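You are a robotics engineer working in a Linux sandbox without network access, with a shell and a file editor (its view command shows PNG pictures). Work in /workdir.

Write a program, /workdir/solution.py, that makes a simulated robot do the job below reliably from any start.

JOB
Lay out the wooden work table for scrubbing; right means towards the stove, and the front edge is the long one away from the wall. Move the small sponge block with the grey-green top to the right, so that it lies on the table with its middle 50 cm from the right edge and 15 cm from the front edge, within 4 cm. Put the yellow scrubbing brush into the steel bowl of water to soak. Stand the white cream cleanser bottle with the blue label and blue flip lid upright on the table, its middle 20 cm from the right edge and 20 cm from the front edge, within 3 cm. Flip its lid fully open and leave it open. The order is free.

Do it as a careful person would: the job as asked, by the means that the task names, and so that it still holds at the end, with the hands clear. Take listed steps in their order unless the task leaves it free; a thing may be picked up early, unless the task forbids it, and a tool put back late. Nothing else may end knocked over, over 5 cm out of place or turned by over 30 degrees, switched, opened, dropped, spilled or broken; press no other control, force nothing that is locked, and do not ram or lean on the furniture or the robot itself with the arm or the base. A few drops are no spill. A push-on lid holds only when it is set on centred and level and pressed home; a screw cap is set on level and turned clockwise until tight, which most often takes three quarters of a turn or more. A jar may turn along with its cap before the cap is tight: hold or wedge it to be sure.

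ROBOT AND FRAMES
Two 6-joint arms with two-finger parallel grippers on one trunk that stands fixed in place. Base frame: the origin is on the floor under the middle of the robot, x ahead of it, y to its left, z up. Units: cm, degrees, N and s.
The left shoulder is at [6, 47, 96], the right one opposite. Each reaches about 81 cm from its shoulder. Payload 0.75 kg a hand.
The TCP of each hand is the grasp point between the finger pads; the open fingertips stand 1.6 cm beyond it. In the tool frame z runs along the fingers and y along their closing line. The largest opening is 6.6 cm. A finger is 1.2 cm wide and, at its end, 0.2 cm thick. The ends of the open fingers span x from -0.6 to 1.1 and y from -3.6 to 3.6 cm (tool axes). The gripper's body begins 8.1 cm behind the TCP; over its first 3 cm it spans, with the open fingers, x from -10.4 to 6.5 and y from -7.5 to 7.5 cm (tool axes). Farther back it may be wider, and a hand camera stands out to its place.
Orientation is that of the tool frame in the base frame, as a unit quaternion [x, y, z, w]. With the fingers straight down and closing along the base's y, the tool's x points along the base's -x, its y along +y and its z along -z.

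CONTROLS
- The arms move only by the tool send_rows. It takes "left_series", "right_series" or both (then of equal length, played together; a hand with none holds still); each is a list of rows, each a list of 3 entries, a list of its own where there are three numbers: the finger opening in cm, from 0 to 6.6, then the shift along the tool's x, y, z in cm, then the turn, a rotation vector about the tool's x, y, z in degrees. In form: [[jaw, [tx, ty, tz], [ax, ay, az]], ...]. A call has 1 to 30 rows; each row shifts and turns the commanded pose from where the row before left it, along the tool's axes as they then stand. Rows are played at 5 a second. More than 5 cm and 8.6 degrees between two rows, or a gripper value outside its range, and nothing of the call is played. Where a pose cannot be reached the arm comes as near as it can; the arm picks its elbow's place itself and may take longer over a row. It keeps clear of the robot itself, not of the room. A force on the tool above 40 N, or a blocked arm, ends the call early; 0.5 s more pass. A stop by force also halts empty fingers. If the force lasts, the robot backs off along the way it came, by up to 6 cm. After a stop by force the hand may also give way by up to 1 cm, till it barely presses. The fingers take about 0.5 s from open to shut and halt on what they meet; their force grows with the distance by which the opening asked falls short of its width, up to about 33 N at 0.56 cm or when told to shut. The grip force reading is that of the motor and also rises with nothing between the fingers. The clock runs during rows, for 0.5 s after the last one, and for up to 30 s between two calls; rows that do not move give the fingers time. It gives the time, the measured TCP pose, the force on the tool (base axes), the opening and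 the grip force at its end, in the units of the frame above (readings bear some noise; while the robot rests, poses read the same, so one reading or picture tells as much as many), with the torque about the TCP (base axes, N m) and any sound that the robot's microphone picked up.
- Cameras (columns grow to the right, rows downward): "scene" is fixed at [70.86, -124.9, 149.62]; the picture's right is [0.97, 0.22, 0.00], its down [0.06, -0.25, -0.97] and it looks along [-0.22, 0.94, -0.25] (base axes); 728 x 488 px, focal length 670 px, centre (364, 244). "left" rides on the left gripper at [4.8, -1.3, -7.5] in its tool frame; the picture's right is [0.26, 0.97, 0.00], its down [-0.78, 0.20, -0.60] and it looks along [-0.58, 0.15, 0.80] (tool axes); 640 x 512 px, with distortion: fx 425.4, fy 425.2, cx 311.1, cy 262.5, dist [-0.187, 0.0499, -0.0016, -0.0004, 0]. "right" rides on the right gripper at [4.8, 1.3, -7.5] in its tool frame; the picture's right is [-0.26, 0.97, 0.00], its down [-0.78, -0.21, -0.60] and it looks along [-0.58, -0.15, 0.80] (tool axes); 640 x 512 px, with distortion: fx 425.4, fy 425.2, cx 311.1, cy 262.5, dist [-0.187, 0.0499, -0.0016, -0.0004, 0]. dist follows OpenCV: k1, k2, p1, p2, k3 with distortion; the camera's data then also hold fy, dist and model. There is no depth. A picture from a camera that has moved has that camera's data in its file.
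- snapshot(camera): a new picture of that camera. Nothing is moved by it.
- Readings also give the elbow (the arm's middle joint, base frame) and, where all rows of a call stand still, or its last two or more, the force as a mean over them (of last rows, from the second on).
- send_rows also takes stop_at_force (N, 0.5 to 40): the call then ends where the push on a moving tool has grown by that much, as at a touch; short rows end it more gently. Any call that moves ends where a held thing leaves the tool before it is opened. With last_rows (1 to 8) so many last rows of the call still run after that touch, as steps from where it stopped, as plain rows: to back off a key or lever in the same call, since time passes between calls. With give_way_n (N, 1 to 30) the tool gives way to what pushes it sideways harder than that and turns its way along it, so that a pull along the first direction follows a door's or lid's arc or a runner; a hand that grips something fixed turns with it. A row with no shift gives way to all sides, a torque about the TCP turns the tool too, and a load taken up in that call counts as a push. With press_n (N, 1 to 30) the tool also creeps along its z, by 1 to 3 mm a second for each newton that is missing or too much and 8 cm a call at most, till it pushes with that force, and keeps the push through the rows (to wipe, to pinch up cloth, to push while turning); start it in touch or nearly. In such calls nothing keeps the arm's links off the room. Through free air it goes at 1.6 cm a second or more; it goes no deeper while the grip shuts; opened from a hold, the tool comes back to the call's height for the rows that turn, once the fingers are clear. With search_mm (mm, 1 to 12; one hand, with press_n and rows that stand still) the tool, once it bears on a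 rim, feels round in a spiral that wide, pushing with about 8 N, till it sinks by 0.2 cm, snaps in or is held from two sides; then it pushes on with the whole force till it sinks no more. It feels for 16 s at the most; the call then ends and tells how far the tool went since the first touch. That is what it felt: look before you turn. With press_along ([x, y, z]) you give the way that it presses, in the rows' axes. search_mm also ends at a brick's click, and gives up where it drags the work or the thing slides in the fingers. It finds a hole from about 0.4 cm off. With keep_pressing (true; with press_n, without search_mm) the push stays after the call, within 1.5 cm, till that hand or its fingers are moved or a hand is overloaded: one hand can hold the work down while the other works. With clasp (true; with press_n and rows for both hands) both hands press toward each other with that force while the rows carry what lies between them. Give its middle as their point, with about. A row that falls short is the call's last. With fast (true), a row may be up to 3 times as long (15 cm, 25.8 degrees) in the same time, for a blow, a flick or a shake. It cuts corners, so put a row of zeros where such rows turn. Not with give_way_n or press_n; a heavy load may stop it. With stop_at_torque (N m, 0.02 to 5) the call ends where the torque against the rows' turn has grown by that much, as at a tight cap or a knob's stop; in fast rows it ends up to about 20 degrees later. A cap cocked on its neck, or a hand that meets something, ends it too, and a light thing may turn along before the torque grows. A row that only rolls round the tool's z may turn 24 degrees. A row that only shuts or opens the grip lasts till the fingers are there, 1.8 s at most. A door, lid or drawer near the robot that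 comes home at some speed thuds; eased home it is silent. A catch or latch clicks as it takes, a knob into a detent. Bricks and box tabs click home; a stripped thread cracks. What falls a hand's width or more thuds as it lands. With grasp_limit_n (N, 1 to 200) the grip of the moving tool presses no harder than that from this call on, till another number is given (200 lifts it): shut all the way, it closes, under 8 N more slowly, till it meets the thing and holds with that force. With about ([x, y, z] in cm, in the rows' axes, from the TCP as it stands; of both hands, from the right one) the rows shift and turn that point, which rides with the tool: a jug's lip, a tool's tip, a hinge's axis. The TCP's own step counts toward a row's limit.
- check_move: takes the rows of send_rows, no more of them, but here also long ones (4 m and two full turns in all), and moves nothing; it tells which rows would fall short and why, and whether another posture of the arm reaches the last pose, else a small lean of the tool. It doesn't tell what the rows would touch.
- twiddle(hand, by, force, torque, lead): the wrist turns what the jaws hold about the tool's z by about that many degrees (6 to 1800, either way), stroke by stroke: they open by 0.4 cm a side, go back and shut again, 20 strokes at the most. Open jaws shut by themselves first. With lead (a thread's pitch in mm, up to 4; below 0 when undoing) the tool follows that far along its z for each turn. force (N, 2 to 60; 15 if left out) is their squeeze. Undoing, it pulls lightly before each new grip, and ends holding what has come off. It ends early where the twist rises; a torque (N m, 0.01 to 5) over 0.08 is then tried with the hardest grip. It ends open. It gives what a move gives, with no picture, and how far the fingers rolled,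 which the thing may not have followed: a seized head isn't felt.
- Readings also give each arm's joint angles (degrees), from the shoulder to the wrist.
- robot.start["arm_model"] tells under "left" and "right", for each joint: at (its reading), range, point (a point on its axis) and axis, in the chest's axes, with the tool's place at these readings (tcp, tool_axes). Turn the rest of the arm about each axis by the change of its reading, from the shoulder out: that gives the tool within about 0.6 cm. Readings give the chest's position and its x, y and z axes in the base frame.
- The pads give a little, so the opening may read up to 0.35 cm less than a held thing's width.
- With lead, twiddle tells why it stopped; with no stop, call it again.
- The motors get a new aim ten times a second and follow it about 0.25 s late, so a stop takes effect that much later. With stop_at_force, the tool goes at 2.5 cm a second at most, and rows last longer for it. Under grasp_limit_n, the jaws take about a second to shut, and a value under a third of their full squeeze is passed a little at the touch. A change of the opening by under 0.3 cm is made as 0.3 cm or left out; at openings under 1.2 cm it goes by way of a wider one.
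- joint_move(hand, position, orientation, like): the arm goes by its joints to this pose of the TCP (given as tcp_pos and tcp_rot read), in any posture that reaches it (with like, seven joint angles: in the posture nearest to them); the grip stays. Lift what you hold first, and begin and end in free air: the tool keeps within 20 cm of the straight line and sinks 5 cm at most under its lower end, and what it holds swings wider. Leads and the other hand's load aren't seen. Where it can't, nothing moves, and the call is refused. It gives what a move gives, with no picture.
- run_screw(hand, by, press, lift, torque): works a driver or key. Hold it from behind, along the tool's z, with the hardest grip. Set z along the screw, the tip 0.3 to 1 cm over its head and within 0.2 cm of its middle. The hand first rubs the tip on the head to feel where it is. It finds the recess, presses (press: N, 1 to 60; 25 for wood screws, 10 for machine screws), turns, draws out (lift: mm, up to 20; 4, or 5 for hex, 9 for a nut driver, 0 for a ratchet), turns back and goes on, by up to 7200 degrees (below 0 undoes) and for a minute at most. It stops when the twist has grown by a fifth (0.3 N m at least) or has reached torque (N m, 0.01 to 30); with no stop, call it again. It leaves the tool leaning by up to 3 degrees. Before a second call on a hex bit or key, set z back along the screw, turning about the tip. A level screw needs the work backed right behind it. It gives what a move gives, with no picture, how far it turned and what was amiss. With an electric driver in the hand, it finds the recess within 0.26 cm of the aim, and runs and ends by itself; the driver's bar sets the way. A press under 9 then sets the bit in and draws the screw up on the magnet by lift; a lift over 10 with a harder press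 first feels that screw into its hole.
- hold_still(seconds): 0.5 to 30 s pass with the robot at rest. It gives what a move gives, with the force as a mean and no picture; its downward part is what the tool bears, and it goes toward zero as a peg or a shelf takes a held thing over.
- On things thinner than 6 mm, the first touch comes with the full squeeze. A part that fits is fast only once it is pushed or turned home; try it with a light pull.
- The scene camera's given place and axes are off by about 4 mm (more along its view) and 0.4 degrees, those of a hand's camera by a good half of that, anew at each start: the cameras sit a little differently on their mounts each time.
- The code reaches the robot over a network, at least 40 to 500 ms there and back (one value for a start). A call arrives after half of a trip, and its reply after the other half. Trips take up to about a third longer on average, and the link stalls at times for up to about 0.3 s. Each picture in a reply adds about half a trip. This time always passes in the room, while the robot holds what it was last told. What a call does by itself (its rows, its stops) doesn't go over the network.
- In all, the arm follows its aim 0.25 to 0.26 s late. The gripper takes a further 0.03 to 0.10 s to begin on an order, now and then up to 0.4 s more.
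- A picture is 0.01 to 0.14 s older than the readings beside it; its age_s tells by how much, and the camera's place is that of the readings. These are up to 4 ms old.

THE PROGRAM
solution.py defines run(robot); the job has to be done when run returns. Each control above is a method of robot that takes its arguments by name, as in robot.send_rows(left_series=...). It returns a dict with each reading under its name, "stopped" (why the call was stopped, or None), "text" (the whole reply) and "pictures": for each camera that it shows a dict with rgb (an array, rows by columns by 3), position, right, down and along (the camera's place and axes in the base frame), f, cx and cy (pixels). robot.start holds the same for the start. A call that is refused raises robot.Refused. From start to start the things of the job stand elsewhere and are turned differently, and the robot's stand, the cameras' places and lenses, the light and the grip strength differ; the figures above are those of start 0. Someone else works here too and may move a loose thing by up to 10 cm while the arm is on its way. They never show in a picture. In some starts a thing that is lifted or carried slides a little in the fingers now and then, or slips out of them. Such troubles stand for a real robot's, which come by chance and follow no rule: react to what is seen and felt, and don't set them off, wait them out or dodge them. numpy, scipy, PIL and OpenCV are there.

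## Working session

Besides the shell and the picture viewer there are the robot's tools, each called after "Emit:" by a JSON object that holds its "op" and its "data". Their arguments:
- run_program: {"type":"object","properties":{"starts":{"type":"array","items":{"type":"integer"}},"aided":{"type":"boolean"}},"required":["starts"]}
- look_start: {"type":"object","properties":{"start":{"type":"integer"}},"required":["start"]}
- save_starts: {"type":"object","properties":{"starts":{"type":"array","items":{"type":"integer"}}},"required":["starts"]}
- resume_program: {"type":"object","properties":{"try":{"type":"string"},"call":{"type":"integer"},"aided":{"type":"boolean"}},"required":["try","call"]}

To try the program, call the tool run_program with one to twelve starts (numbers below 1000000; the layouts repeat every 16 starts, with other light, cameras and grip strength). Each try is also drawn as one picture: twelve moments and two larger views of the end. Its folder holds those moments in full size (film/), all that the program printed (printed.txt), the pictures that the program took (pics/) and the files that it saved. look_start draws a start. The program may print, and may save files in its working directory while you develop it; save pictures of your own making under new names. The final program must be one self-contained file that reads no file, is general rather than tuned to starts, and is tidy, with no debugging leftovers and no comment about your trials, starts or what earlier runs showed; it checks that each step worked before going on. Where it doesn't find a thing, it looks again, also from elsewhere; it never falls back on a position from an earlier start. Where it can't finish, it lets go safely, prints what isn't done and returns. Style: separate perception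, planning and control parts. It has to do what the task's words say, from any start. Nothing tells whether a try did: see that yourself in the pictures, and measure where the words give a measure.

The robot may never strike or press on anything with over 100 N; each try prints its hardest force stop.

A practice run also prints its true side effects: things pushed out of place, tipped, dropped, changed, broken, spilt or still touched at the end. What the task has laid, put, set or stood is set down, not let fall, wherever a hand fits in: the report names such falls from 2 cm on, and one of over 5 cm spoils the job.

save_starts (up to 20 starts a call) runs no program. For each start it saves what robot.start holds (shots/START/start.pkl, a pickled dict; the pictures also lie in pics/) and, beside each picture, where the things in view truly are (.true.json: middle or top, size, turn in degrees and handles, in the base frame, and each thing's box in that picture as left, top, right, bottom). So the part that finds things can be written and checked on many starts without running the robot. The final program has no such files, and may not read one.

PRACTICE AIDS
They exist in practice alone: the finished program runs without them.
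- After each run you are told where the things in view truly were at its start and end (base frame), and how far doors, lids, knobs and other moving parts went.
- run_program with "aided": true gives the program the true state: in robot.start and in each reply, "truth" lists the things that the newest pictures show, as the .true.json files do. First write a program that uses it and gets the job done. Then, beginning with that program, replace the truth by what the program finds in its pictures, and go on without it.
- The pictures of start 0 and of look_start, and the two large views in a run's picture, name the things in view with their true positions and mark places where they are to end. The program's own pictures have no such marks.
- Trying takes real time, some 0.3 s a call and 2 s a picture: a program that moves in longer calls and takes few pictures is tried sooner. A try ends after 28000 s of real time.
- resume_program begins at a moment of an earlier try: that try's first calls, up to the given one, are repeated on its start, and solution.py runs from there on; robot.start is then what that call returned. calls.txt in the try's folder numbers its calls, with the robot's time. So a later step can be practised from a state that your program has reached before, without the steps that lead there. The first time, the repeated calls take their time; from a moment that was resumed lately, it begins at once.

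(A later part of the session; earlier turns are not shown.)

```bash
cd /workdir/dev; cat src/c_planning.py src/d_control.py
```

```text
# ======================================================================================
# Planning
# ======================================================================================

SHOULDERS = {"left": np.array([6.0, 47.0, 96.0]), "right": np.array([6.0, -47.0, 96.0])}
UPPER_ARM, FOREARM, HAND, ELBOW_OFFSET = 30.594, 30.0, 20.0, 11.31
# Inside the joints' true ranges, and away from the stretched elbow and the stretched wrist.
JOINT_RANGES = np.array([(-110, 110), (-90, 67), (24, 165), (-168, 168), (10, 122), (-172, 172)], float)


def joints_for(side, pose):
    """The joint angles for a tool pose, with the elbow up and the wrist bent forward."""
    wrist = pose[:3, 3] - HAND * pose[:3, 2] - SHOULDERS[side]
    heading, span = heading_of(wrist), np.linalg.norm(wrist)
    at_shoulder, at_elbow = np.degrees(np.arccos(np.clip(
        [(UPPER_ARM ** 2 + span ** 2 - FOREARM ** 2) / (2 * UPPER_ARM * span),
         (UPPER_ARM ** 2 + FOREARM ** 2 - span ** 2) / (2 * UPPER_ARM * FOREARM)], -1, 1)))
    shoulder = np.degrees(np.arccos(wrist[2] / span)) - at_shoulder - ELBOW_OFFSET
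    elbow = 180 - at_elbow + ELBOW_OFFSET
    rest = facing(heading, shoulder + elbow - 90).T @ pose[:3, :3]
    return np.array([heading, shoulder, elbow, heading_of(rest[:, 2]), tilt_of(rest), heading_of(rest[2] * [-1, 1, 1])])


def pose_for(side, joints):
    forearm = facing(joints[0], joints[1] + joints[2] - 90)
    upper_arm = facing(joints[0], joints[1] + ELBOW_OFFSET - 90)
    tool = forearm @ turn(z=joints[3]) @ turn(y=joints[4]) @ turn(z=joints[5])
    return frame(SHOULDERS[side] + UPPER_ARM * upper_arm[:, 2] + FOREARM * forearm[:, 2] + HAND * tool[:, 2], tool)


def comfort(side, pose):
    """1 where every joint has room to spare at a pose, falling to 0 and below at the limit of reach."""
    joints = joints_for(side, pose)
    spare = np.minimum(joints - JOINT_RANGES[:, 0], JOINT_RANGES[:, 1] - joints)
    return min(1.0, (spare / [20, 10, 45, 20, 15, 12]).min())


def arc(side, start, end):
    """Poses along the way on which all joints turn evenly."""
    first, last = joints_for(side, start), joints_for(side, end)
    count = int(np.abs((last - first) / [1.5, 1.5, 2, 4, 3, 4]).max()) + 2
    return [pose_for(side, joints) for joints in np.linspace(first, last, count)]


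AMPLE = 4.5  # more clearance than this is no gain
BODY_POINTS = skin(GRIPPER_PARTS, 2.0)
HAND_POINTS = np.r_[BODY_POINTS, skin(finger_parts(FULL_OPENING), 1.5)]


class Room:
    """The table and the known things on it."""

    def __init__(self, clouds):
        self.tree = cKDTree(np.concatenate([np.zeros((1, 3)), *clouds]))

    def clearance(self, poses, points):
        cloud = np.concatenate([apply(pose, points) for pose in poses])
        return min(self.tree.query(cloud, distance_upper_bound=AMPLE)[0].min(),
                   cloud[:, 2].min() - TABLE_HEIGHT + 2.0, AMPLE)

    def ease(self, side, poses):
        """0 to 1: how easily the hand takes up these poses."""
        spare = min(comfort(side, pose) for pose in poses)
        return 0.0 if spare <= 0 else np.sqrt(spare) * np.clip((self.clearance(poses, HAND_POINTS) - 1) / 3, 0, 1)


def route(side, start, goal, room, points):
    """A way between two poses: direct if that is clear, else drawn in towards the shoulder or raised."""
    def aside(pose, inward, rise):
        return shifted(pose, rise * UP - inward * turn(z=joints_for(side, pose)[0])[:, 0])

    wanted = room.clearance([start, goal], points) - 0.2
    best, best_gap = None, 0.0
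    for rise, inward in itertools.product((0, 6, 14, 24), (0, 8, 16)):
        stops = [start, aside(start, inward, rise), aside(goal, inward, rise), goal]
        if (rise or inward) and min(comfort(side, pose) for pose in stops[1:3]) <= 0:
            continue
        path = [pose for a, b in zip(stops, stops[1:]) for pose in arc(side, a, b)]
        gap = room.clearance(path[::2], points)
        if gap > best_gap + 0.3:
            best, best_gap = path, gap
        if best_gap >= wanted:
            break
    return best if best_gap > min(wanted, 1.5) else None


LOOKOUT = frame([4, 0, -11])  # from the grip to where the hand's camera has the thing well in view


def grips_on(kind, rest, points, pitches, leans):
    """Grips that close across a thing's length, as tool poses in its own frame, each with its worth."""
    grips, tree = [], cKDTree(apply(rest, kind.solid))
    for point, heading, pitch, lean, roll in itertools.product(points, (0, 180), pitches, leans, (0, 180)):
        grip = frame(apply(rest, point), turn(x=lean) @ facing(heading, pitch, roll))
        body = apply(grip, BODY_POINTS)
        if (roll == 0 or pitch < 90) and body[:, 2].min() > 3.5 and tree.query(body)[0].min() > 1.3:
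            off_middle = np.linalg.norm(np.subtract(point, points[0]))
            worth = 1 - abs(lean) / 80 - (90 - pitch) / 250 - off_middle / 25 - roll / 600
            grips.append((np.linalg.inv(rest) @ grip, worth))
    return grips


def plan_transfer(side, pose, grips, goals, rise, room):
    """The best grip for taking a thing from its pose to one of some goals: (worth, grip, goal)."""
    picks = [(worth * room.ease(side, [pose @ grip, pose @ grip @ LOOKOUT]), grip) for grip, worth in grips]
    best = (0.0, None, None)
    for worth, grip in sorted(picks, key=lambda pick: -pick[0]):
        if worth <= best[0]:
            break
        place_worth, goal = plan_place(side, grip, goals, rise, room)
        if worth * place_worth > best[0]:
            best = (worth * place_worth, grip, goal)
    return best


def plan_place(side, grip, goals, rise, room):
    """The best of some goals, each with its worth, to come down on from a height: (worth, goal)."""
    return max(((worth * room.ease(side, [goal @ grip, shifted(goal @ grip, rise * UP)]), goal) for goal, worth in goals),
               key=lambda option: option[0])


def handover_spots(corner, rest, room):
    """Free places between the arms where the brush points at the left shoulder, each with its worth."""
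    spots = []
    for depth, y in itertools.product((9, 13, 17), (-14, -10, -6, -2, 2, 6)):
        x = corner[0, 3] + depth
        away = heading_of([x, y] - SHOULDERS["left"][:2])
        worth = room.ease("left", [frame([x, y, TABLE_HEIGHT + 7], facing(away, 45))])
        for heading in (away, away + 180):
            spot = on_table(x, y, heading) @ rest
            spots.append((spot, worth * np.clip(room.clearance([shifted(spot, 3 * UP)], BRUSH.solid) / 2 - 1.25, 0, 1)))
    return [spot for spot in spots if spot[1] > 0.1]


# Under the full bottle's weight the shoulder's friction is too great for drawing the arm in.
# So the elbow alone lifts the bottle, and the arm's base and its wrist carry it.

def lifted(side, tool, height):
    joints = joints_for(side, tool)
    bent = pose_for(side, joints - [0, 0, np.degrees(height / FOREARM), 0, 0, 0])
    return shifted(tool, apply(bent, [0, 0, -HAND]) - apply(tool, [0, 0, -HAND]))


def sweep(side, tool, held, place):
    """The level path that takes a held point as near to a place as base and wrist can, and how near that is."""
    shoulder, wrist = SHOULDERS[side], apply(tool, [0, 0, -HAND])

    def arm_to(point):
        return (point - shoulder)[:2]

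    def miss(angle):
        return abs(np.linalg.norm(arm_to(apply(swivel(wrist, angle), held))) - np.linalg.norm(arm_to(place)))

    angles = [0.0] + [angle for step in (0.5, -0.5) for angle in itertools.takewhile(
        lambda angle: comfort(side, swivel(wrist, angle) @ tool) > 0, step * np.arange(1, 200))]
    at_wrist = min(angles, key=miss)
    at_base = heading_of(arm_to(place)) - heading_of(arm_to(apply(swivel(wrist, at_wrist), held)))
    return [swivel(shoulder, share * at_base) @ swivel(wrist, share * at_wrist) @ tool
            for share in np.linspace(0, 1, 30)], miss(at_wrist)


def pivot_before_sweep(side, tool, held, place):
    """How far to turn a standing thing on the spot so that a sweep gets it to a place."""
    angles = [0] + [angle for step in (4, -4) for angle in itertools.takewhile(
        lambda angle: comfort(side, swivel(held, angle) @ tool) > 0.3, step * np.arange(1, 12))]
    return min(angles, key=lambda angle: sweep(side, swivel(held, angle) @ tool, held, place)[1] + abs(angle) / 15)


# ======================================================================================
# Control
# ======================================================================================


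class Trouble(Exception):
    """A step went wrong; it may be worth another try."""


class Arm:
    """Moves one hand. The joints have friction, so the command is led ahead of where the tool is to go."""

    def __init__(self, robot, side):
        self.robot, self.side = robot, side
        self.opening = FULL_OPENING
        self.load = 0.0  # the weight that the hand bears, in N
        self.held_width = None
        self.skew = np.eye(3)  # how the hand was last seen to be turned from its reading
        self._note(robot.start)
        self.command = self.pose

    @property
    def tool(self):
        """The true pose of the tool, as well as it is known; `pose` is the reading."""
        return frame(self.pose[:3, 3], self.skew @ self.pose[:3, :3])

    def reading_for(self, tool):
        return frame(tool[:3, 3], self.skew.T @ tool[:3, :3])

    def _note(self, reply):
        self.pose = frame(reply[f"{self.side}_tcp_pos"], Rotation.from_quat(reply[f"{self.side}_tcp_rot"]).as_matrix())
        self.width = reply[f"{self.side}_gripper_width"]

    def _send(self, rows, **options):
        for first in range(0, len(rows), 30):
            reply = self.robot.send_rows(**{f"{self.side}_series": rows[first:first + 30]}, **options)
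            self._note(reply)
            if reply["stopped"]:
                self.command = self.pose
                return False
        return True

    def _play(self, commands, pace):
        """Send commanded poses as even rows of at most `pace` cm. Tells whether all were played."""
        poses = [self.command] + commands
        sizes = [max(*np.divide(separation(a, b), (pace, min(3 * pace, 7.5))), 1e-6) for a, b in zip(poses, commands)]
        along = np.cumsum([0] + sizes)
        rows = []
        for at in np.linspace(0, along[-1], int(along[-1]) + 2)[1:]:
            index = min(np.searchsorted(along, at), len(sizes))
            pose = between(poses[index - 1], poses[index], (at - along[index - 1]) / sizes[index - 1])
            step = np.linalg.inv(self.command) @ pose
            rows.append([self.opening, step[:3, 3].tolist(), rotation_vector(step[:3, :3]).tolist()])
            self.command = pose
        played = self._send(rows)
        if self.held_width is not None and self.width < 0.4 * self.held_width:
            raise Trouble("it slipped out of the fingers")
        return played

    def _leads(self, pose):
        """How far each joint trails its command when it turns forward and when it turns back."""
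        shoulder = frame(SHOULDERS[self.side])
        burden = 0.044 * apart(pose @ frame([0, 0, -HAND]), shoulder) + 0.003 * self.load * apart(pose, shoulder)
        return (np.array([0.2, 0.25 - 0.15 * self.load, 0.4 - 0.05 * self.load, 0.3, 0.2, 0.25]),
                -np.array([0.2, burden, 0.55 + 0.08 * self.load, 0.3, 0.4, 0.25]))

    def _lead_along(self, path):
        joints = joints_for(self.side, self.pose)
        lead = joints_for(self.side, self.command) - joints
        commands = []
        for pose in path:
            goal = joints_for(self.side, pose)
            change, (forward, backward) = goal - joints, self._leads(pose)
            lead = np.where(change > 0, np.maximum(lead, np.minimum(lead + 8 * change, forward)),
                            np.minimum(lead, np.maximum(lead + 8 * change, backward)))
            commands.append(pose_for(self.side, goal + lead))
            joints = goal
        return commands

    def follow(self, path, pace=3.0):
        """Take the reading along a path. Friction alone can set off a force stop, so a few are passed over."""
        for _ in range(4):
            if self._play(self._lead_along(path), pace):
                return
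            nearest = np.argmin([np.dot(separation(self.pose, pose), (1, 0.3)) for pose in path])
            path = line(self.pose, path[nearest]) + path[nearest + 1:]
        raise Trouble("the arm is held up")

    def settle(self, target, tolerance):
        """Nudge the tool till its reading is on a pose."""
        for _ in range(4):
            if separation(self.pose, target)[0] > tolerance:
                self.follow([target], 1.5)

    def move(self, tool, pace=2.0, tolerance=0.5):
        """Go in a straight line to a true pose."""
        target = self.reading_for(tool)
        self.follow(line(self.pose, target), pace)
        self.settle(target, tolerance)

    def back_off(self, distance):
        self.move(self.tool @ frame([0, 0, -distance]), tolerance=1.5)

    def rest(self, load=0.0):
        """Ease the command to where no joint strains against its friction under a load, so that none creeps."""
        self.load = load
        self._play([pose_for(self.side, joints_for(self.side, self.pose) + np.mean(self._leads(self.pose), axis=0))], 1.5)

    def open(self, opening=FULL_OPENING):
        self.opening, self.held_width = opening, None
        self._send([[opening, [0, 0, 0], [0, 0, 0]]] * 3)

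    def close(self, force, widths):
        """Grip with a force, and check that what is between the fingers has a fitting width."""
        self.opening = 0.0
        self._send([[0.0, [0, 0, 0], [0, 0, 0]]] * 4, grasp_limit_n=force)
        if not widths[0] < self.width < widths[1]:
            raise Trouble("the fingers missed it")
        self.held_width = self.width

    def picture(self):
        return self.robot.snapshot(camera=self.side)["pictures"][self.side]
```

```bash
cd /workdir/dev; cat src/e_job.py hooks.py; cat mont.py
```

```text
# ======================================================================================
# The job
# ======================================================================================

# Goals in the frame of the table's front right corner: from the front edge, from the right edge.
SPONGE_GOAL, BOTTLE_GOAL = (15.0, 50.0, 0.0), (20.0, 20.0, 0.0)
GRAIN_HEADING = 87.9  # of the table top's grain, in that frame
FLIP_SPOT = np.array([44.0, -3.0, TABLE_HEIGHT])  # where both hands reach the bottle with ease
BOTTLE_WEIGHT = 6.0
SURE, LIKELY = 0.75, 0.5  # scores for a sighting on its own, and for one that bears out an earlier one

HOME = {"left": frame([30, 47, 116], facing(0, 90)), "right": frame([30, -47, 116], facing(0, 90))}
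VIEWPOINTS = {"left": [frame([44, 30, 130], facing(-25, 35, -165)), frame([36, 46, 126], facing(0, 50, -165)),
                       frame([30, 18, 130], facing(-55, 38, -165))],
              "right": [frame([38, -22, 130], facing(38, 35, 165)), frame([28, -20, 128], facing(60, 42, 165)),
                        frame([40, -36, 126], facing(15, 50, 165))]}


@dataclass(eq=False)
class Thing:
    kind: Kind
    side: str  # the hand that looks for it first
    pose: np.ndarray = None  # None while it is not known to lie anywhere

    @property
    def place(self):
        return self.pose[:3, 3]


class Job:
    def __init__(self, robot):
        self.left, self.right = Arm(robot, "left"), Arm(robot, "right")
        self.arms = {"left": self.left, "right": self.right}
        self.brush, self.bottle = Thing(BRUSH, "right"), Thing(BOTTLE, "right")
        self.bowl, self.sponge = Thing(BOWL, "left"), Thing(SPONGE, "left")
        self.things = (self.brush, self.bottle, self.bowl, self.sponge)
        self.grain = View(robot.start["pictures"]["scene"]).grain()
        self.tints = {}
        self.corner = None
        self.lid_open = False

    # ---- looking ---------------------------------------------------------------------

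    def look(self, arm, close=False):
        """A view from a hand. Close to a thing, the hand's skew is taken over from the view before."""
        view = View(arm.picture(), self.tints.get(arm.side), arm.pose, arm.width)
        if close:
            view.set_skew(arm.skew)
            view.doubt = 1.0
        else:
            view.align_with_grain(self.grain, turn(z=joints_for(arm.side, arm.pose)[0])[:, 1])
            arm.skew, self.tints[arm.side] = view.skew, view.tint
        return view

    def search(self, things):
        """Look for things from one viewpoint after another."""
        for thing in things:
            thing.pose = None
        sides = sorted(self.arms, key=lambda side: side != things[0].side)
        for turn_of_own, index, side in itertools.product((True, False), range(3), sides):
            wanted = [thing for thing in things if thing.pose is None and (thing.side == side) == turn_of_own]
            arm = self.arms[side]
            if wanted and arm.held_width is None:
                self.travel(arm, VIEWPOINTS[side][index])
                view = self.look(arm)
                for thing in wanted:
                    sighting = detect(view, thing.kind)
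                    if sighting and sighting.score > SURE:
                        thing.pose = sighting.pose
        for thing in things:
            if thing.pose is None:
                raise Trouble(f"the {thing.kind.name} is not in sight")

    def confirm(self, arm, thing, close):
        """Measure anew a thing that the hand is coming to."""
        view = self.look(arm, close)
        sighting = fit(view, thing.kind.layers, thing.pose, NEAR, 1.5 if close else 3.0)
        if sighting.score < LIKELY or apart(sighting.pose, thing.pose) > 3.5:
            thing.pose = None
            raise Trouble(f"the {thing.kind.name} is not where it was")
        thing.pose, arm.skew = sighting.pose, sighting.skew

    def find_table(self):
        arm, heading = self.right, heading_of(self.grain) - GRAIN_HEADING
        for x, y in ((38, -26), (44, -36), (36, -16)):
            self.travel(arm, frame([x, y, 119], facing(-95, 90)))
            rough = find_corner(self.look(arm), heading)
            if rough is not None:
                self.travel(arm, rough @ frame([6, 6, 15], facing(-95, 90)))
                self.corner = find_corner(self.look(arm, close=True), heading)
                if self.corner is not None and apart(self.corner, rough) < 3:
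                    return
        self.corner = None
        raise Trouble("the table's corner is not in sight")

    # ---- moving ----------------------------------------------------------------------

    def room(self, without=None):
        return Room([apply(thing.pose, thing.kind.solid) for thing in self.things
                     if thing.pose is not None and thing is not without])

    def travel(self, arm, goal, cargo=np.zeros((0, 3))):
        """Swing a hand, with the points of what it carries, to a pose."""
        path = route(arm.side, arm.pose, goal, self.room(), np.r_[HAND_POINTS, cargo])
        if path is None:
            raise Trouble("there is no clear way")
        arm.follow(path, 2.0 if len(cargo) else 4.0)
        arm.settle(goal, 1.2)

    def park(self, arm):
        if separation(arm.pose, HOME[arm.side])[0] > 3:
            self.travel(arm, HOME[arm.side])

    def close_in(self, arm, thing, grip, lookout, gap, tolerance):
        """Bring the open fingers round a thing, measuring it anew at each stage."""
        self.travel(arm, thing.pose @ grip @ lookout)
        self.confirm(arm, thing, close=False)
        arm.move(thing.pose @ grip @ frame([0, 0, -gap]), 2.0, 0.4)
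        self.confirm(arm, thing, close=True)
        arm.move(thing.pose @ grip @ frame([0, 0, -gap]), 1.0, tolerance)
        arm.move(thing.pose @ grip, 1.0, 0.4)

    def grip_seen(self, arm, kind, grip):
        """The grip as the hand's camera sees it now, for the thing may have slid in the fingers."""
        view = self.look(arm, close=True)
        view.doubt = 0.1
        sighting = fit(view, kind.layers, arm.tool @ np.linalg.inv(grip), LOOSE)
        return np.linalg.inv(sighting.pose) @ arm.tool if sighting.score > LIKELY else grip

    def pick(self, arm, thing, grip, force, widths, gap, tolerance):
        self.close_in(arm, thing, grip, LOOKOUT, gap, tolerance)
        grip, thing.pose = np.linalg.inv(thing.pose) @ arm.tool, None
        arm.close(force, widths)
        arm.move(shifted(arm.tool, 3.5 * UP), 1.0, 0.8)
        return self.grip_seen(arm, thing.kind, grip)

    def bring(self, arm, thing, grip, goal, rise):
        self.travel(arm, shifted(goal @ grip, rise * UP), apply(np.linalg.inv(grip), thing.kind.solid))
        return self.grip_seen(arm, thing.kind, grip)

    def set_down(self, arm, thing, grip, goal, tool):
        """Lower a thing onto its goal, keeping the hand turned as planned, and let go of it."""
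        pose = tool @ np.linalg.inv(grip)
        lowest = apply(pose, thing.kind.solid)[:, 2].min() - apply(goal, thing.kind.solid)[:, 2].min()
        target = shifted(tool, np.r_[(goal - pose)[:2, 3], -lowest - 0.2])
        arm.move(shifted(target, 2.5 * UP), 1.2, 0.6)
        arm.move(target, 0.7, 0.8)
        arm.open()
        thing.pose = goal
        arm.back_off(7)

    # ---- the brush -------------------------------------------------------------------

    def in_bowl(self):
        return [(frame(self.bowl.place + 4.8 * UP, turn(z=heading)), 1.0) for heading in range(0, 360, 12)]

    def soak_brush(self):
        grips = grips_on(BRUSH, np.eye(4), [(-1, 0, 7), (-3.6, 0, 6.9), (1.6, 0, 7)], (90, 75, 60, 50, 42), (0, -12, 12, -24, 24))
        worth, grip, goal = plan_transfer("left", self.brush.pose, grips, self.in_bowl(), 8.5, self.room(self.brush))
        if worth < 0.3:
            self.hand_brush_over(grips)
            worth, grip, goal = plan_transfer("left", self.brush.pose, grips, self.in_bowl(), 8.5, self.room(self.brush))
        if grip is None:
            raise Trouble("the left hand can't take the brush to the bowl")
        self.park(self.right)
        planned = grip
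        grip = self.pick(self.left, self.brush, grip, 25, (1.5, 3.8), 4.5, 0.4)
        grip = self.bring(self.left, self.brush, grip, goal, 8.5)
        self.look(self.left, close=True)
        self.set_down(self.left, self.brush, grip, goal, goal @ planned)

    def hand_brush_over(self, grips):
        room = self.room(self.brush)
        worth, planned, goal = plan_transfer("right", self.brush.pose, grips, handover_spots(self.corner, np.eye(4), room), 3.5, room)
        if planned is None:
            raise Trouble("the right hand can't take the brush")
        self.park(self.left)
        grip = self.pick(self.right, self.brush, planned, 25, (1.5, 3.8), 4.5, 0.4)
        grip = self.bring(self.right, self.brush, grip, goal, 3.5)
        self.set_down(self.right, self.brush, grip, goal, goal @ planned)

    # ---- the bottle ------------------------------------------------------------------

    def stand_bottle(self):
        arm, bottle, room = self.right, self.bottle, self.room(self.bottle)
        self.park(self.left)
        lookout = frame([0, 0, -13])
        grips = [frame([0, 0, 12.5], facing(heading + off, 10, 180)) for heading in (90, -90) for off in (0, -5, 5, -10, 10)]
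        grip = max(grips, key=lambda grip: room.ease("right", [bottle.pose @ grip, bottle.pose @ grip @ lookout]))
        self.close_in(arm, bottle, grip, lookout, 6.5, 0.3)
        arm.close(33, (4.0, 5.2))
        arm.rest()
        if not self.lid_open:
            self.carry_bottle(FLIP_SPOT, 3.0)
            self.flip_lid()
        self.carry_bottle(apply(self.corner, BOTTLE_GOAL), 0.8)
        arm.open()
        arm.back_off(11)

    def carry_bottle(self, place, tolerance):
        arm, bottle = self.right, self.bottle
        for _ in range(4):
            grip = self.grip_seen(arm, bottle.kind, np.linalg.inv(bottle.pose) @ arm.tool)
            bottle.pose = arm.tool @ np.linalg.inv(grip)
            if apart(bottle.pose, frame(place)) < tolerance:
                return
            pivot = pivot_before_sweep("right", arm.pose, bottle.place, place)
            if pivot:
                arm.follow([swivel(bottle.place, angle) @ arm.pose for angle in np.linspace(0, pivot, 12)], 1.0)
            height = arm.pose[2, 3]
            up = lifted("right", arm.pose, 2.0)
            arm.rest(BOTTLE_WEIGHT)
            arm.follow(line(arm.pose, up), 0.7)
            arm.settle(up, 0.6)
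            path, _ = sweep("right", arm.pose, (arm.tool @ np.linalg.inv(grip))[:3, 3], place)
            arm.follow(path, 1.2)
            arm.settle(path[-1], 0.5)
            down = lifted("right", arm.pose, height - 0.4 - arm.pose[2, 3])
            arm.follow(line(arm.pose, down), 0.5)
            arm.rest()
            bottle.pose = arm.tool @ np.linalg.inv(grip)
        raise Trouble("the bottle doesn't get to its place")

    def flip_lid(self):
        """With the bottle held, one finger of the left hand rises under the tab and wipes the lid over."""
        arm, bottle = self.left, self.bottle
        axis = heading_of(self.right.tool[:3, 2]) - 180
        heading = np.clip(-85, axis - 18, axis + 18)
        start = frame(bottle.place + 18.6 * UP, facing(heading, 12))
        self.travel(arm, start @ frame([0, 0, -9]))
        arm.skew = np.eye(3)
        for _ in range(4):
            if self.see_cap() >= 140:
                self.lid_open = True
                break
            arm.move(frame(bottle.place + 18.6 * UP, start[:3, :3]) @ frame([0, 0, -4.5]), 1.5, 0.4)
            self.see_cap()
            across = start[:3, 1] * np.sign(start[:3, 1] @ bottle.pose[:3, 0])
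            middle = apply(bottle.pose, [0, 0, 20])

            def at(shift, height):
                return frame(middle + shift * across + (height - 20) * UP, start[:3, :3])

            arm.move(at(0, 18.6), 1.0, 0.3)
            stroke = [at(*point) for point in ((0, 18.6), (2.1, 18.6), (2.4, 21.6), (3.6, 23.0), (7.6, 23.0), (7.6, 21.8))]
            arm.follow([arm.reading_for(pose) for a, b in zip(stroke, stroke[1:]) for pose in line(a, b)], 0.5)
            arm.move(at(7.0, 26.5), 1.0, 1.0)
            arm.move(at(4.0, 26.5) @ frame([0, 0, -9]), 2.0, 2.0)
            arm.move(at(0, 18.6) @ frame([0, 0, -9]), 2.0, 1.0)
        self.park(arm)
        if not self.lid_open:
            raise Trouble("the lid doesn't come open")

    def see_cap(self):
        view = self.look(self.left, close=True)
        view.doubt = 2.5
        sighting, angle = read_cap(view, self.bottle.pose)
        if sighting.score < 0.7:
            raise Trouble("the cap is not in sight")
        self.bottle.kind, self.cap, self.left.skew = bottle_kind(angle), sighting.pose, sighting.skew
        self.bottle.pose = sighting.pose
        return angle

    # ---- the sponge ------------------------------------------------------------------

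    def move_sponge(self):
        room, place = self.room(self.sponge), apply(self.corner, SPONGE_GOAL)
        grips = grips_on(SPONGE, np.eye(4), [(0, 0, 2.2)], (90, 75, 62), (0,))
        goals = [(on_table(*place[:2], heading_of(self.sponge.pose[:, 0]) + angle), 1 - abs(angle) / 900) for angle in range(-180, 180, 15)]
        worth, planned, goal = plan_transfer("left", self.sponge.pose, grips, goals, 3.5, room)
        if planned is None:
            raise Trouble("the left hand can't take the sponge")
        self.park(self.right)
        grip = self.pick(self.left, self.sponge, planned, 7, (3.0, 6.2), 3.2, 0.15)
        grip = self.bring(self.left, self.sponge, grip, goal, 3.5)
        self.set_down(self.left, self.sponge, grip, goal, goal @ planned)


def run(robot):
    job = Job(robot)
    job.search(job.things)
    job.find_table()
    job.soak_brush()
    job.stand_bottle()
    job.move_sponge()
    job.park(job.left)


# ---------------- development hooks (not part of the final program) ----------------
import time as _time, traceback as _tb
np.set_printoptions(precision=1, suppress=True, linewidth=200)
_T, _N, _LOG = {}, [0], open('log.txt', 'w', buffering=1)
_NAMES = {'brush': 'scrubbing brush', 'sponge': 'white scrub sponge', 'bowl': 'steel mixing bowl', 'bottle': 'cream cleanser'}
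def _p(*a): print(f'[{_N[0]}]', *a, file=_LOG)
def _truth(name):
    t = _T.get(_NAMES[name]); lid = _T.get('cream cleanser flip lid')
    return '' if not t else f"true {t['centre']} {t.get('yaw','')} tilt {t.get('tilt','')}" + (f" lid {lid['now']}" if name == 'bottle' and lid else '')
def _rpy(T): return f"{T[:3,3]} h{heading_of(T[:,0]):.0f} t{tilt_of(T):.0f}"
class _Robot:
    def __init__(s, r):
        s.r, s.start, s.Refused = r, r.start, r.Refused; s._t(r.start)
    def _t(s, rep):
        for t in rep.get('truth', []) or []: _T[t['name']] = t
    def __getattr__(s, name):
        def call(**kw):
            rep = getattr(s.r, name)(**kw); _N[0] += 1; s._t(rep)
            if rep.get('stopped'): _p('STOP', rep['stopped'][:150]); print('stop', _N[0], rep['stopped'][:60])
            for l in rep['text'].split('\n'):
                if 'sound' in l.lower() or 'heard' in l.lower(): _p('SOUND', l)
            return rep
        return call
def _overlay(view, layers, s, tag):
    im = view.rgb.copy(); old = view.skew; view.set_skew(s.skew)
    for c, parts in layers.items():
        e = view.edges(c).astype(int); im[e[:, 1], e[:, 0]] = (0, 255, 0)
    for parts in layers.values():
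        b = border(view.draw([apply(s.pose, p) for p in parts])); im[b[:, 1], b[:, 0]] = (255, 0, 0)
    view.set_skew(old); cv2.putText(im, f'{s.score:.2f}', (5, 45), 0, 0.7, (0, 255, 0), 2)
    cv2.imwrite(f'o{_N[0]:03d}_{tag}.png', im[..., ::-1])
_depth = [0]
def _name(layers): return {'yellow': 'brush', 'green': 'sponge', 'grey': 'bowl', 'blue': 'bottle'}[next(iter(layers))]
def _wrap_see(fn, layers_of):
    def f(view, *a, **k):
        _depth[0] += 1
        try: out = fn(view, *a, **k)
        finally: _depth[0] -= 1
        if _depth[0] == 0:
            s = out[0] if isinstance(out, tuple) else out; layers = layers_of(out, *a); n = _name(layers)
            if s is None: _p(fn.__name__, n, None)
            else:
                _p(fn.__name__, n, f'{s.score:.2f}', _rpy(s.pose), out[1] if isinstance(out, tuple) else '', 'skew', rotation_vector(s.skew), _truth(n)); _overlay(view, layers, s, n)
        return out
    return f
fit = _wrap_see(fit, lambda o, layers, *a: layers)
detect = _wrap_see(detect, lambda o, kind, *a: kind.layers)
read_cap = _wrap_see(read_cap, lambda o, *a: {'blue': [COLLAR] + lid_parts(o[1])})
def _wrap(name, show):
    fn = globals()[name]
    def f(*a, **k):
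        t = _time.process_time(); out = fn(*a, **k); _p(name, show(out, *a), f'({_time.process_time()-t:.1f}s)'); return out
    globals()[name] = f
def _g(T): return f"at {T[:3,3]} head {heading_of(T[:,2]):.0f} pitch {np.degrees(np.arcsin(-T[2,2])):.0f} x {T[:3,0]}"
_wrap('find_corner', lambda o, *a: None if o is None else _rpy(o))
_wrap('plan_transfer', lambda o, side, pose, *a: f"{side} {o[0]:.2f} " + ('' if o[1] is None else f"{_g(pose@o[1])} -> {_g(o[2]@o[1])}"))
_wrap('pivot_before_sweep', lambda o, *a: o)
_wrap('route', lambda o, side, a, b, room, pts: None if o is None else f"{side} to {b[:3,3]} n{len(o)} gap {room.clearance(o,pts):.1f} zmax {max(p[2,3] for p in o):.0f}")
def _wrap_arm(name):
    fn = getattr(Arm, name)
    def f(s, *a, **k):
        try: return fn(s, *a, **k)
        finally:
            T = a[0] if name == 'move' else a[0][-1] if name == 'follow' else None
            if name == 'follow' and len(a[0]) == 1: return
            _p('   ', s.side, name, s.pose[:3, 3], '' if T is None else f"err {(s.pose-T)[:3,3]}", f"q {joints_for(s.side,s.pose).round()[1:5]} w {s.width}")
    setattr(Arm, name, f)
for _n in ('move', 'close', 'open', 'rest'): _wrap_arm(_n)
_init = Trouble.__init__
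def _ti(s, *a): _p('TROUBLE', *a); print('trouble', _N[0], *a); _init(s, *a)
Trouble.__init__ = _ti
_run = run
def run(robot):
    t = _time.process_time()
    try: _run(_Robot(robot))
    except Trouble: pass
    _p('cpu', _time.process_time() - t)
import sys,glob
from util import *
# usage: mont.py run cols scale name...
run=glob.glob(f'/workdir/runs/{sys.argv[1]}*')[0]; cols=int(sys.argv[2]); sc=float(sys.argv[3])
ims=[]
for n in sys.argv[4:]:
    for f in sorted(glob.glob(f'{run}/pics/{n}*.png')) or sorted(glob.glob(f'{run}/{n}*.png')):
        im=np.array(Image.open(f).convert('RGB')); cv2.putText(im,f.split('/')[-1][:-4],(5,20),0,0.7,(0,255,0),2); ims.append(im)
montage(ims,cols,'/workdir/pics/a.png',sc)
```

```bash
cd /workdir/runs/011_start0; ls; cat log.txt; cat printed.txt | head -40
```

```text
calls.txt
film
film.png
log.txt
o002_bottle.png
o002_brush.png
o004_bowl.png
o004_sponge.png
o011_brush.png
o014_brush.png
o020_brush.png
o023_brush.png
o032_bottle.png
o034_bottle.png
o040_bottle.png
o046_bottle.png
o048_bottle.png
o050_bottle.png
o060_bottle.png
o062_bottle.png
o071_bottle.png
o077_bottle.png
o084_bottle.png
o090_sponge.png
o096_sponge.png
pics
printed.txt
solution.py
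[0] route right to [ 38. -22. 130.] n47 gap 4.5 zmax 130 (0.0s)
[2] detect brush 0.97 [33.5 -7.8 89.8] h-23 t0  skew [1.1 0.6 1. ] true [33.3, -7.9, 94.2] -24.0 tilt 0
[2] detect bottle 0.92 [52.9 -2.4 90.7] h1 t0  skew [0.6 1.2 1. ] true [53.6, -1.7, 100.3] -90.0 tilt 0 lid -0.0
[2] route left to [ 44.  30. 130.] n46 gap 4.5 zmax 130 (0.0s)
[4] detect bowl 0.99 [67.7 26.3 89.6] h4 t0  skew [ 0.1 -2.3 -2.8] true [68.0, 26.4, 95.0] 91.0 tilt 0
[4] detect sponge 0.97 [39.5 48.7 89.9] h85 t0  skew [ 0.9 -0.1 -2.7] true [41.0, 48.5, 91.4]  tilt 
[4] route right to [ 38. -26. 119.] n24 gap 4.5 zmax 130 (0.0s)
[6] find_corner [ 24.3 -38.1  90. ] h0 t0 (0.0s)
[6] route right to [ 30.3 -32.1 105. ] n35 gap 4.5 zmax 119 (0.0s)
[8] find_corner [ 24.3 -38.1  90. ] h0 t0 (0.0s)
[8] plan_transfer left 0.44 at [30.2 -6.4 96.7] head -23 pitch 50 x [-0.7  0.3 -0.6] -> at [ 64.4  27.7 101.3] head -24 pitch 50 x [-0.7  0.3 -0.6] (0.4s)
[8] route right to [ 30. -47. 116.] n37 gap 4.5 zmax 116 (0.0s)
[9] route left to [ 20.9  -2.5 102.5] n47 gap 4.5 zmax 130 (0.0s)
[11] fit brush 0.97 [34.2 -7.6 90.5] h-25 t0  skew [ 1.   0.4 -4.5] true [33.3, -7.9, 94.2] -24.0 tilt 0
[13]     left move [ 28.5  -4.8 100.7] err [ 0.1  0.  -0.1] q [26. 73. 38. 62.] w 6.6
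[14] fit brush 0.98 [33.8 -7.4 90.4] h-24 t0  skew [ 0.1 -0.2 -4.6] true [33.3, -7.9, 94.2] -24.0 tilt 0
[15]     left move [ 27.7  -4.8 100.6] err [-0.1 -0.1 -0.2] q [27. 71. 38. 65.] w 6.6
[17]     left move [30.6 -6.  97.1] err [ 0.1 -0.1 -0.2] q [32. 69. 37. 60.] w 6.6
[18]     left close [30.6 -6.1 97.3]  q [32. 69. 37. 60.] w 2.33
[19]     left move [ 30.7  -6.  100.2] err [ 0.1  0.1 -0.7] q [31. 64. 36. 65.] w 2.33
[20] fit brush 0.86 [33.1 -7.1 92.8] h-21 t6  skew [ 0.1 -0.2 -4.6] true [33.3, -7.9, 97.1] -23.0 tilt 1
[20] route left to [ 64.6  27.3 110.1] n87 gap 4.1 zmax 116 (0.2s)
[23] fit brush 0.82 [ 67.3  26.2 102. ] h-30 t3  skew [ 0.1 -0.2 -4.6] true [67.9, 26.0, 107.8] -30.0 tilt 9
[26]     left move [ 65.5  27.3 104.9] err [-0.  -0.3 -0.5] q [29. 58. -1. 53.] w 2.33
[27]     left move [ 65.5  27.4 103. ] err [ 0.  -0.2  0.1] q [29. 63. -2. 48.] w 2.33
[28]     left open [ 65.5  27.4 103.2]  q [29. 63. -2. 48.] w 6.6
[29]     left move [ 61.1  29.3 108.8] err [-0.2  0.   0.3] q [18. 70. -3. 52.] w 6.6
[29] route left to [ 30.  47. 116.] n30 gap 4.5 zmax 116 (0.0s)
[30] route right to [ 52.  -15.2 105.5] n36 gap 4.5 zmax 116 (0.0s)
[32] fit bottle 0.88 [52.9 -0.8 90. ] h-0 t0  skew [ 3.8  0.1 -1.8] true [53.6, -1.7, 100.3] -90.0 tilt 0 lid -0.0
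[33]     right move [ 52.3  -7.1 103.5] err [-0.   0.1 -0.2] q [32. 77. 84. 59.] w 6.6
[34] fit bottle 0.92 [52.9 -0.8 89.5] h1 t0  skew [ 3.4  0.3 -1.9] true [53.6, -1.7, 100.3] -90.0 tilt 0 lid -0.0
[35]     right move [ 52.6  -7.2 103.1] err [ 0.2 -0.  -0.1] q [34. 75. 85. 61.] w 6.6
[37]     right move [ 53.   -0.8 101.8] err [ 0.1  0.  -0.2] q [41. 64. 83. 55.] w 6.6
[38]     right close [ 53.   -0.8 102. ]  q [41. 64. 84. 55.] w 4.43
[39]     right rest [ 53.   -0.8 102. ]  q [41. 64. 84. 55.] w 4.46
[40] fit bottle 0.26 [52.6 -0.6 88.4] h5 t2  skew [ 3.4  0.3 -1.9] true [53.7, -1.7, 100.3] -90.0 tilt 0 lid -0.0
[40] pivot_before_sweep 0 (0.6s)
[41]     right rest [ 53.   -0.8 102. ]  q [41. 63. 83. 55.] w 4.46
[45]     right rest [ 43.8  -2.9 102. ]  q [41. 62. 74. 83.] w 4.46
[46] fit bottle 0.35 [44.  -2.8 89.3] h35 t3  skew [ 3.4  0.3 -1.9] true [44.6, -3.6, 100.4] -61.0 tilt 4 lid -0.0
[46] route left to [ 43.7   5.3 110. ] n31 gap 4.5 zmax 116 (0.0s)
[48] read_cap bottle 0.97 [43.7 -4.5 89.6] h30 t3 0 skew [ 0.4 -2.3 -0.1] true [44.6, -3.6, 100.4] -61.0 tilt 4 lid -0.0
[49]     left move [ 43.4  -0.2 108.9] err [ 0.2 -0.1 -0.2] q [ 21.  87. -91.  44.] w 6.6
[50] read_cap bottle 0.97 [43.7 -4.6 89.7] h30 t2 0 skew [ 0.7 -2.9 -0.2] true [44.6, -3.6, 100.4] -61.0 tilt 4 lid -0.0
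[52]     left move [ 43.1  -4.1 108.1] err [ 0.  -0.1 -0.2] q [ 25.  80. -90.  41.] w 6.6
[53] STOP stopped in row 30 (left hand): the force on the tool passed its limit at 40 N (the readings are from after the stop); the commanded pose is now the me
[56]     left move [ 50.1  -3.1 115.7] err [ 0.1  0.1 -0.5] q [ 35.  49. -69.  51.] w 6.6
[57]     left move [ 45.6   5.8 119.2] err [-0.5  0.5  1.1] q [ 14.  77. -78.  54.] w 6.6
[59]     left move [ 42.    4.9 110.7] err [-0.1  0.1  0.6] q [ 12.  96. -91.  49.] w 6.6
[60] read_cap bottle 0.93 [44.7 -5.3 89.6] h21 t3 150 skew [ 0.2 -2.6  2.2] true [45.3, -4.3, 100.3] -62.0 tilt 1 lid 150.0
[60] route left to [ 30.  47. 116.] n31 gap 4.5 zmax 116 (0.0s)
[62] fit bottle 0.08 [44.6 -3.3 89.7] h23 t2  skew [ 3.4  0.3 -1.9] true [45.4, -4.3, 100.3] -62.0 tilt 1 lid 150.0
[62] pivot_before_sweep 0 (0.6s)
[63]     right rest [ 44.7  -3.6 101.9]  q [42. 61. 74. 83.] w 4.43
[70]     right rest [ 42.2 -17.  102.1]  q [ 41.  63.  66. 113.] w 4.43
[71] fit bottle 0.06 [ 41.9 -16.1  89.6] h44 t4  skew [ 3.4  0.3 -1.9] true [42.9, -17.5, 100.3] -40.0 tilt 1 lid 150.0
[71] pivot_before_sweep 0 (0.4s)
[72]     right rest [ 42.6 -17.5 102.1]  q [ 41.  63.  66. 113.] w 4.43
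[76]     right rest [ 43.2 -15.8 102.1]  q [ 41.  64.  69. 109.] w 4.43
[77] fit bottle 0.08 [ 42.4 -12.9  90.2] h38 t13  skew [ 3.4  0.3 -1.9] true [43.8, -16.4, 100.4] -47.0 tilt 4 lid 150.0
[77] pivot_before_sweep 0 (0.7s)
[78]     right rest [ 43.6 -16.2 102.1]  q [ 41.  64.  69. 108.] w 4.43
[83]     right rest [ 44.8 -15.8 102.1]  q [ 41.  65.  71. 105.] w 4.43
[84] fit bottle 0.06 [ 43.6 -13.9  91.3] h28 t10  skew [ 3.4  0.3 -1.9] true [45.2, -16.5, 100.4] -53.0 tilt 7 lid 150.0
[85]     right open [ 44.9 -15.8 102.2]  q [ 41.  65.  72. 105.] w 6.6
[86]     right move [ 51.2 -25.5 104.2] err [ 0.1 -0.7  0.1] q [ 50.  44.  74. 118.] w 6.6
[86] plan_transfer left 0.52 at [39.5 48.7 92.1] head -109 pitch 90 x [-0.1 -1.   0. ] -> at [39.2 11.9 92.2] head 85 pitch 90 x [-0.1 -1.  -0. ] (0.1s)
[86] route right to [ 30. -47. 116.] n52 gap 4.5 zmax 116 (0.0s)
[88] route left to [ 39.1  44.8 103.1] n28 gap 4.5 zmax 117 (0.0s)
[90] fit sponge 0.99 [40.7 48.6 90.3] h85 t0  skew [-1.6 -0.3 -3.7] true [41.0, 48.5, 91.4]  tilt 
[95]     left move [40.2 48.5 95.1] err [-0.4 -0.1 -0.5] q [  1. 110.   2.  70.] w 6.6
[96] fit sponge 0.99 [40.9 48.4 90.4] h85 t0  skew [-0.6 -1.1 -3.7] true [41.0, 48.5, 91.4]  tilt 
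[101]     left move [40.7 47.9 95.8] err [-0.2 -0.5  0. ] q [  2. 108.  -1.  72.] w 6.6
[106]     left move [41.2 48.5 92.9] err [0.3 0.1 0.3] q [  4. 111.   1.  66.] w 6.6
[107] TROUBLE the fingers missed it
[107]     left close [41.2 48.5 92.8]  q [  4. 110.   1.  66.] w 1.89
[107] cpu 28.243608571
stop 53 stopped in row 30 (left hand): the force on the tool passed 
trouble 107 the fingers missed it
```

```bash
cd /workdir/runs/011_start0; sed -n 88,110p calls.txt | cut -c1-400; ls pics; cat /workdir/start0/pics/000_scene.json | head -30; ls /workdir/shots | head -20; cat /workdir/shots/0/pics/*scene.true.json | head -c 3500
```

```text
88 170.6 s send_rows
89 173.7 s send_rows
90 173.9 s snapshot
91 176.0 s send_rows
92 177.1 s send_rows
93 178.2 s send_rows
94 179.1 s send_rows
95 180.1 s send_rows
96 180.3 s snapshot
97 181.6 s send_rows
98 182.5 s send_rows
99 183.3 s send_rows
100 184.2 s send_rows
101 185.1 s send_rows
102 186.6 s send_rows
103 187.4 s send_rows
104 188.5 s send_rows
105 189.3 s send_rows
106 190.2 s send_rows
107 194.7 s send_rows
000_left.json
000_left.png
000_right.json
000_right.png
000_scene.json
000_scene.png
002_right.json
002_right.png
006_left.json
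006_left.png
008_right.json
008_right.png
011_right.json
011_right.png
015_left.json
015_left.png
018_left.json
018_left.png
026_left.json
026_left.png
030_left.json
030_left.png
031_left.json
031_left.png
041_right.json
041_right.png
044_right.json
044_right.png
051_right.json
051_right.png
058_right.json
058_right.png
061_left.json
061_left.png
063_left.json
063_left.png
077_left.json
077_left.png
080_right.json
080_right.png
090_right.json
090_right.png
097_right.json
097_right.png
105_right.json
105_right.png
112_left.json
112_left.png
119_left.json
119_left.png
{"position": [70.86, -124.9, 149.62], "right": [0.9744, 0.2247, 0.0], "down": [0.0568, -0.2466, -0.9675], "along": [-0.2174, 0.9427, -0.253], "f": 670.4, "cx": 364.0, "cy": 244.0, "age_s": 0.046}0
1
10
11
12
13
14
15
2
3
4
5
6
7
8
9
{"time_s": 0.0, "things": [{"name": "white scrub sponge", "centre": [41.0, 48.5, 91.4], "corners": [[44.3, 52.8, 92.7], [38.5, 53.3, 92.6], [37.7, 44.2, 92.6], [43.5, 43.7, 92.6]], "top_z": 92.7, "box": [384, 276, 410, 297]}, {"name": "work table", "top": [61.0, 23.5, 90.0], "size": [120.0, 72.0], "yaw": -90.0}, {"name": "scrubbing brush", "centre": [33.3, -7.9, 94.2], "size": [16.3, 6.3, 8.4], "yaw": -24.0, "tilt": 0, "foot_top_z": [90.0, 98.4], "handles": [[32.4, -7.5, 97.5]], "box": [276, 331, 345, 388]}, {"name": "steel mixing bowl", "centre": [68.0, 26.4, 95.0], "size": [22.0, 21.7, 10.0], "yaw": 91.0, "tilt": 0, "foot_top_z": [90.0, 100.0], "box": [449, 275, 546, 336]}, {"name": "cream cleanser", "centre": [53.6, -1.7, 100.3], "size": [8.0, 4.6, 20.5], "yaw": -90.0, "tilt": 0, "foot_top_z": [90.0, 110.5], "box": [405, 278, 430, 381]}, {"name": "cream cleanser flip lid", "centre": [53.6, -1.7, 111.0], "handles": [[51.4, -1.7, 110.7]], "moves": "turns", "axis": [0.0, 1.0, 0.0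], "pivot": [55.6, -1.7, 110.7], "now": -0.0, "shut_open": [0.0, 150.0], "box": [406, 269, 429, 280]}]}
```

View /workdir/start0/pics/000_scene.png

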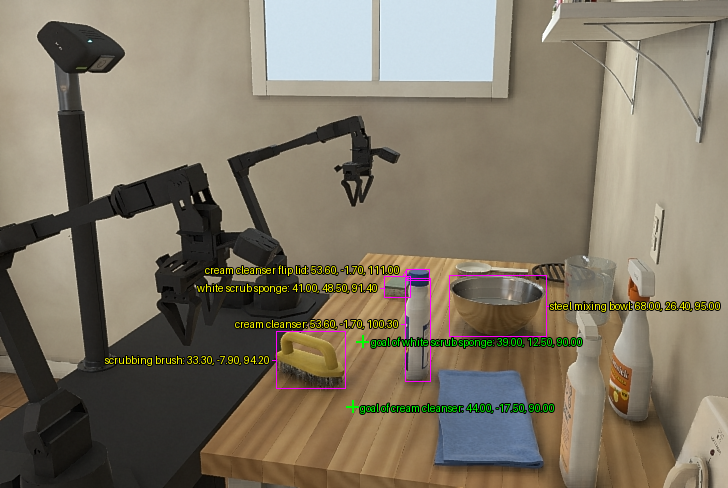

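```bash
cd /workdir && cat > solution.py <<'E'
def run(robot):
    print(robot.start['text'][:1500])
    r = robot.check_move(left_series=[[6.6,[0,0,0],[0,0,0]]])
    print({k:v for k,v in r.items() if k!='pictures'})
    r = robot.check_move(left_series=[[6.6,[0,0,100],[0,0,0]]])
    print(r['text'])
    r = robot.hold_still(seconds=1)
    print(r['left_tcp_pos'])
    r = robot.send_rows(left_series=[[6.6,[0,0,0],[0,0,0]]]*3)
    print(r['left_tcp_pos'])
E
```

```text
(no output)
```

Emit:
{"op": "resume_program", "data": {"try": "011_start0", "call": 53, "aided": true}}

```text
start 0: the program ran to its end; ended at 113 s after 4 calls; force stops 1, the hardest at 40 N; side effects: cream is still touched; scrubbing brush was let fall 5 cm into its place; picture: runs/012_start0/film.png
truly, at the start (base frame, cm): white scrub sponge middle [41.0, 48.5, 91.4]; work table top [61.0, 23.5, 90.0], turned -90.0 degrees; scrubbing brush middle [33.3, -7.9, 94.2], turned -24.0 degrees; steel mixing bowl middle [68.0, 26.4, 95.0], turned 91.0 degrees; cream cleanser middle [53.6, -1.7, 100.3], turned -90.0 degrees; cream cleanser flip lid middle [53.6, -1.7, 111.0], turned to -0.0 degrees (shut 0.0, open 150.0)
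truly, at the end (base frame, cm): white scrub sponge middle [41.0, 48.5, 91.4]; work table top [61.0, 23.5, 90.0], turned -90.0 degrees; scrubbing brush middle [68.6, 26.6, 95.2], turned -18.0 degrees; steel mixing bowl middle [68.0, 26.4, 95.0], turned 91.0 degrees; cream cleanser middle [45.4, -4.2, 100.8], turned -62.0 degrees; cream cleanser flip lid middle [45.0, -4.2, 111.6], turned to -0.0 degrees (shut 0.0, open 150.0); blue microfiber cloth middle [67.7, -15.9, 90.6], its own corners [[61.2, -33.3, 90.3], [62.5, -33.2, 91.0], [58.1, -1.3, 90.9], [57.9, -1.2, 90.3]], 52% lying open
truly, parts that move: cream cleanser flip lid turns from 0 (shut) to 150 (open) degrees: -0 at the start, -0 to -0 on the way, -0 at the end; kitchen cleaner spray bottle trigger turns from 0 (shut) to 20 (open) degrees: -0 at the start, -0 to -0 on the way, -0 at the end
t: 109.5
left_tcp_pos: [45.86, -4.42, 109.09]
left_tcp_rot: [0.538, 0.589, -0.421, 0.432]
left_ft_force: [9.4, -6.0, 3.6]
left_moment: [0.13, 0.01, -0.37]
left_gripper_width: 6.6
left_finger_force: 0.1
left_joint angles: [39.8, 31.2, 0.0, 66.5, 75.5, 46.4, -83.9]
left_elbow: [21.9, 33.79, 118.6]
right_tcp_pos: [44.59, -3.56, 102.52]
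right_tcp_rot: [0.421, 0.684, 0.325, -0.499]
right_ft_force: [4.5, 3.3, -0.8]
right_moment: [0.21, 0.24, 0.09]
right_gripper_width: 4.43
right_finger_force: 33.2
right_joint angles: [29.2, 41.3, 0.0, 60.9, 74.3, 82.8, 77.9]
right_elbow: [27.2, -35.19, 114.59]
left joints allow a turn about the tool's z of: [90.0, -260.0]
chest position: [0.01, -0.01, 96.01]
chest axes: [[1.0, 0.0, -0.0001], [0.0, 1.0, 0.0], [0.0001, 0.0, 1.0]]
stops so far: 1, the hardest at 40 N
stopped in row 30 (left hand): the force on the tool passed its limit at 40 N (the readings are from after the stop); the commanded pose is now the measured one
{'stopped': None, 'text': 'every row is in reach', 'every row is in reach': '', 'truth': [{'name': 'white scrub sponge', 'centre': [41.0, 48.5, 91.4], 'corners': [[44.3, 52.8, 92.7], [38.5, 53.3, 92.6], [37.7, 44.2, 92.6], [43.5, 43.7, 92.6]], 'top_z': 92.7}, {'name': 'work table', 'top': [61.0, 23.5, 90.0], 'size': [120.0, 72.0], 'yaw': -90.0}, {'name': 'scrubbing brush', 'centre': [68.6, 26.6, 95.2], 'size': [16.3, 6.3, 8.4], 'yaw': -18.0, 'tilt': 110, 'foot_top_z': [90.7, 99.6], 'handles': [[66.7, 23.9, 94.0]]}, {'name': 'steel mixing bowl', 'centre': [68.0, 26.4, 95.0], 'size': [22.0, 21.7, 10.0], 'yaw': 91.0, 'tilt': 0, 'foot_top_z': [90.0, 100.0]}, {'name': 'cream cleanser', 'centre': [45.4, -4.2, 100.9], 'size': [8.0, 4.6, 20.5], 'yaw': -62.0, 'tilt': 2, 'foot_top_z': [90.5, 111.3]}, {'name': 'cream cleanser flip lid', 'centre': [45.0, -4.2, 111.7], 'handles': [[43.1, -5.2, 111.3]], 'moves': 'turns', 'axis': [-0.47, 0.88, -0.02], 'pivot': [46.8, -3.2, 111.4], 'now': -0.0, 'shut_open': [0.0, 150.0]}, {'name': 'blue microfiber cloth', 'centre': [67.7, -15.9, 90.6], 'corners': [[77.4, -30.5, 91.2], [73.8, 1.3, 90.3], [57.9, -1.2, 90.3], [61.2, -33.3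, 90.3]], 'top_z': 91.4, 'own_corners': [[61.2, -33.3, 90.3], [62.5, -33.2, 91.0], [58.1, -1.3, 90.9], [57.9, -1.2, 90.3]], 'lies_open': 0.52}]}
left hand would fall short: row 1 (row 1: the arm would meet the other arm; short by 91.4 cm and 0.0 degrees; no clear posture reaches the last pose from here)
[45.85, -4.41, 109.03]
[45.85, -4.41, 108.99]
```

```bash
cd /workdir/dev && python mont.py 011 2 0.8 o020 o023 o050 o096
```

```text
(no output)
```

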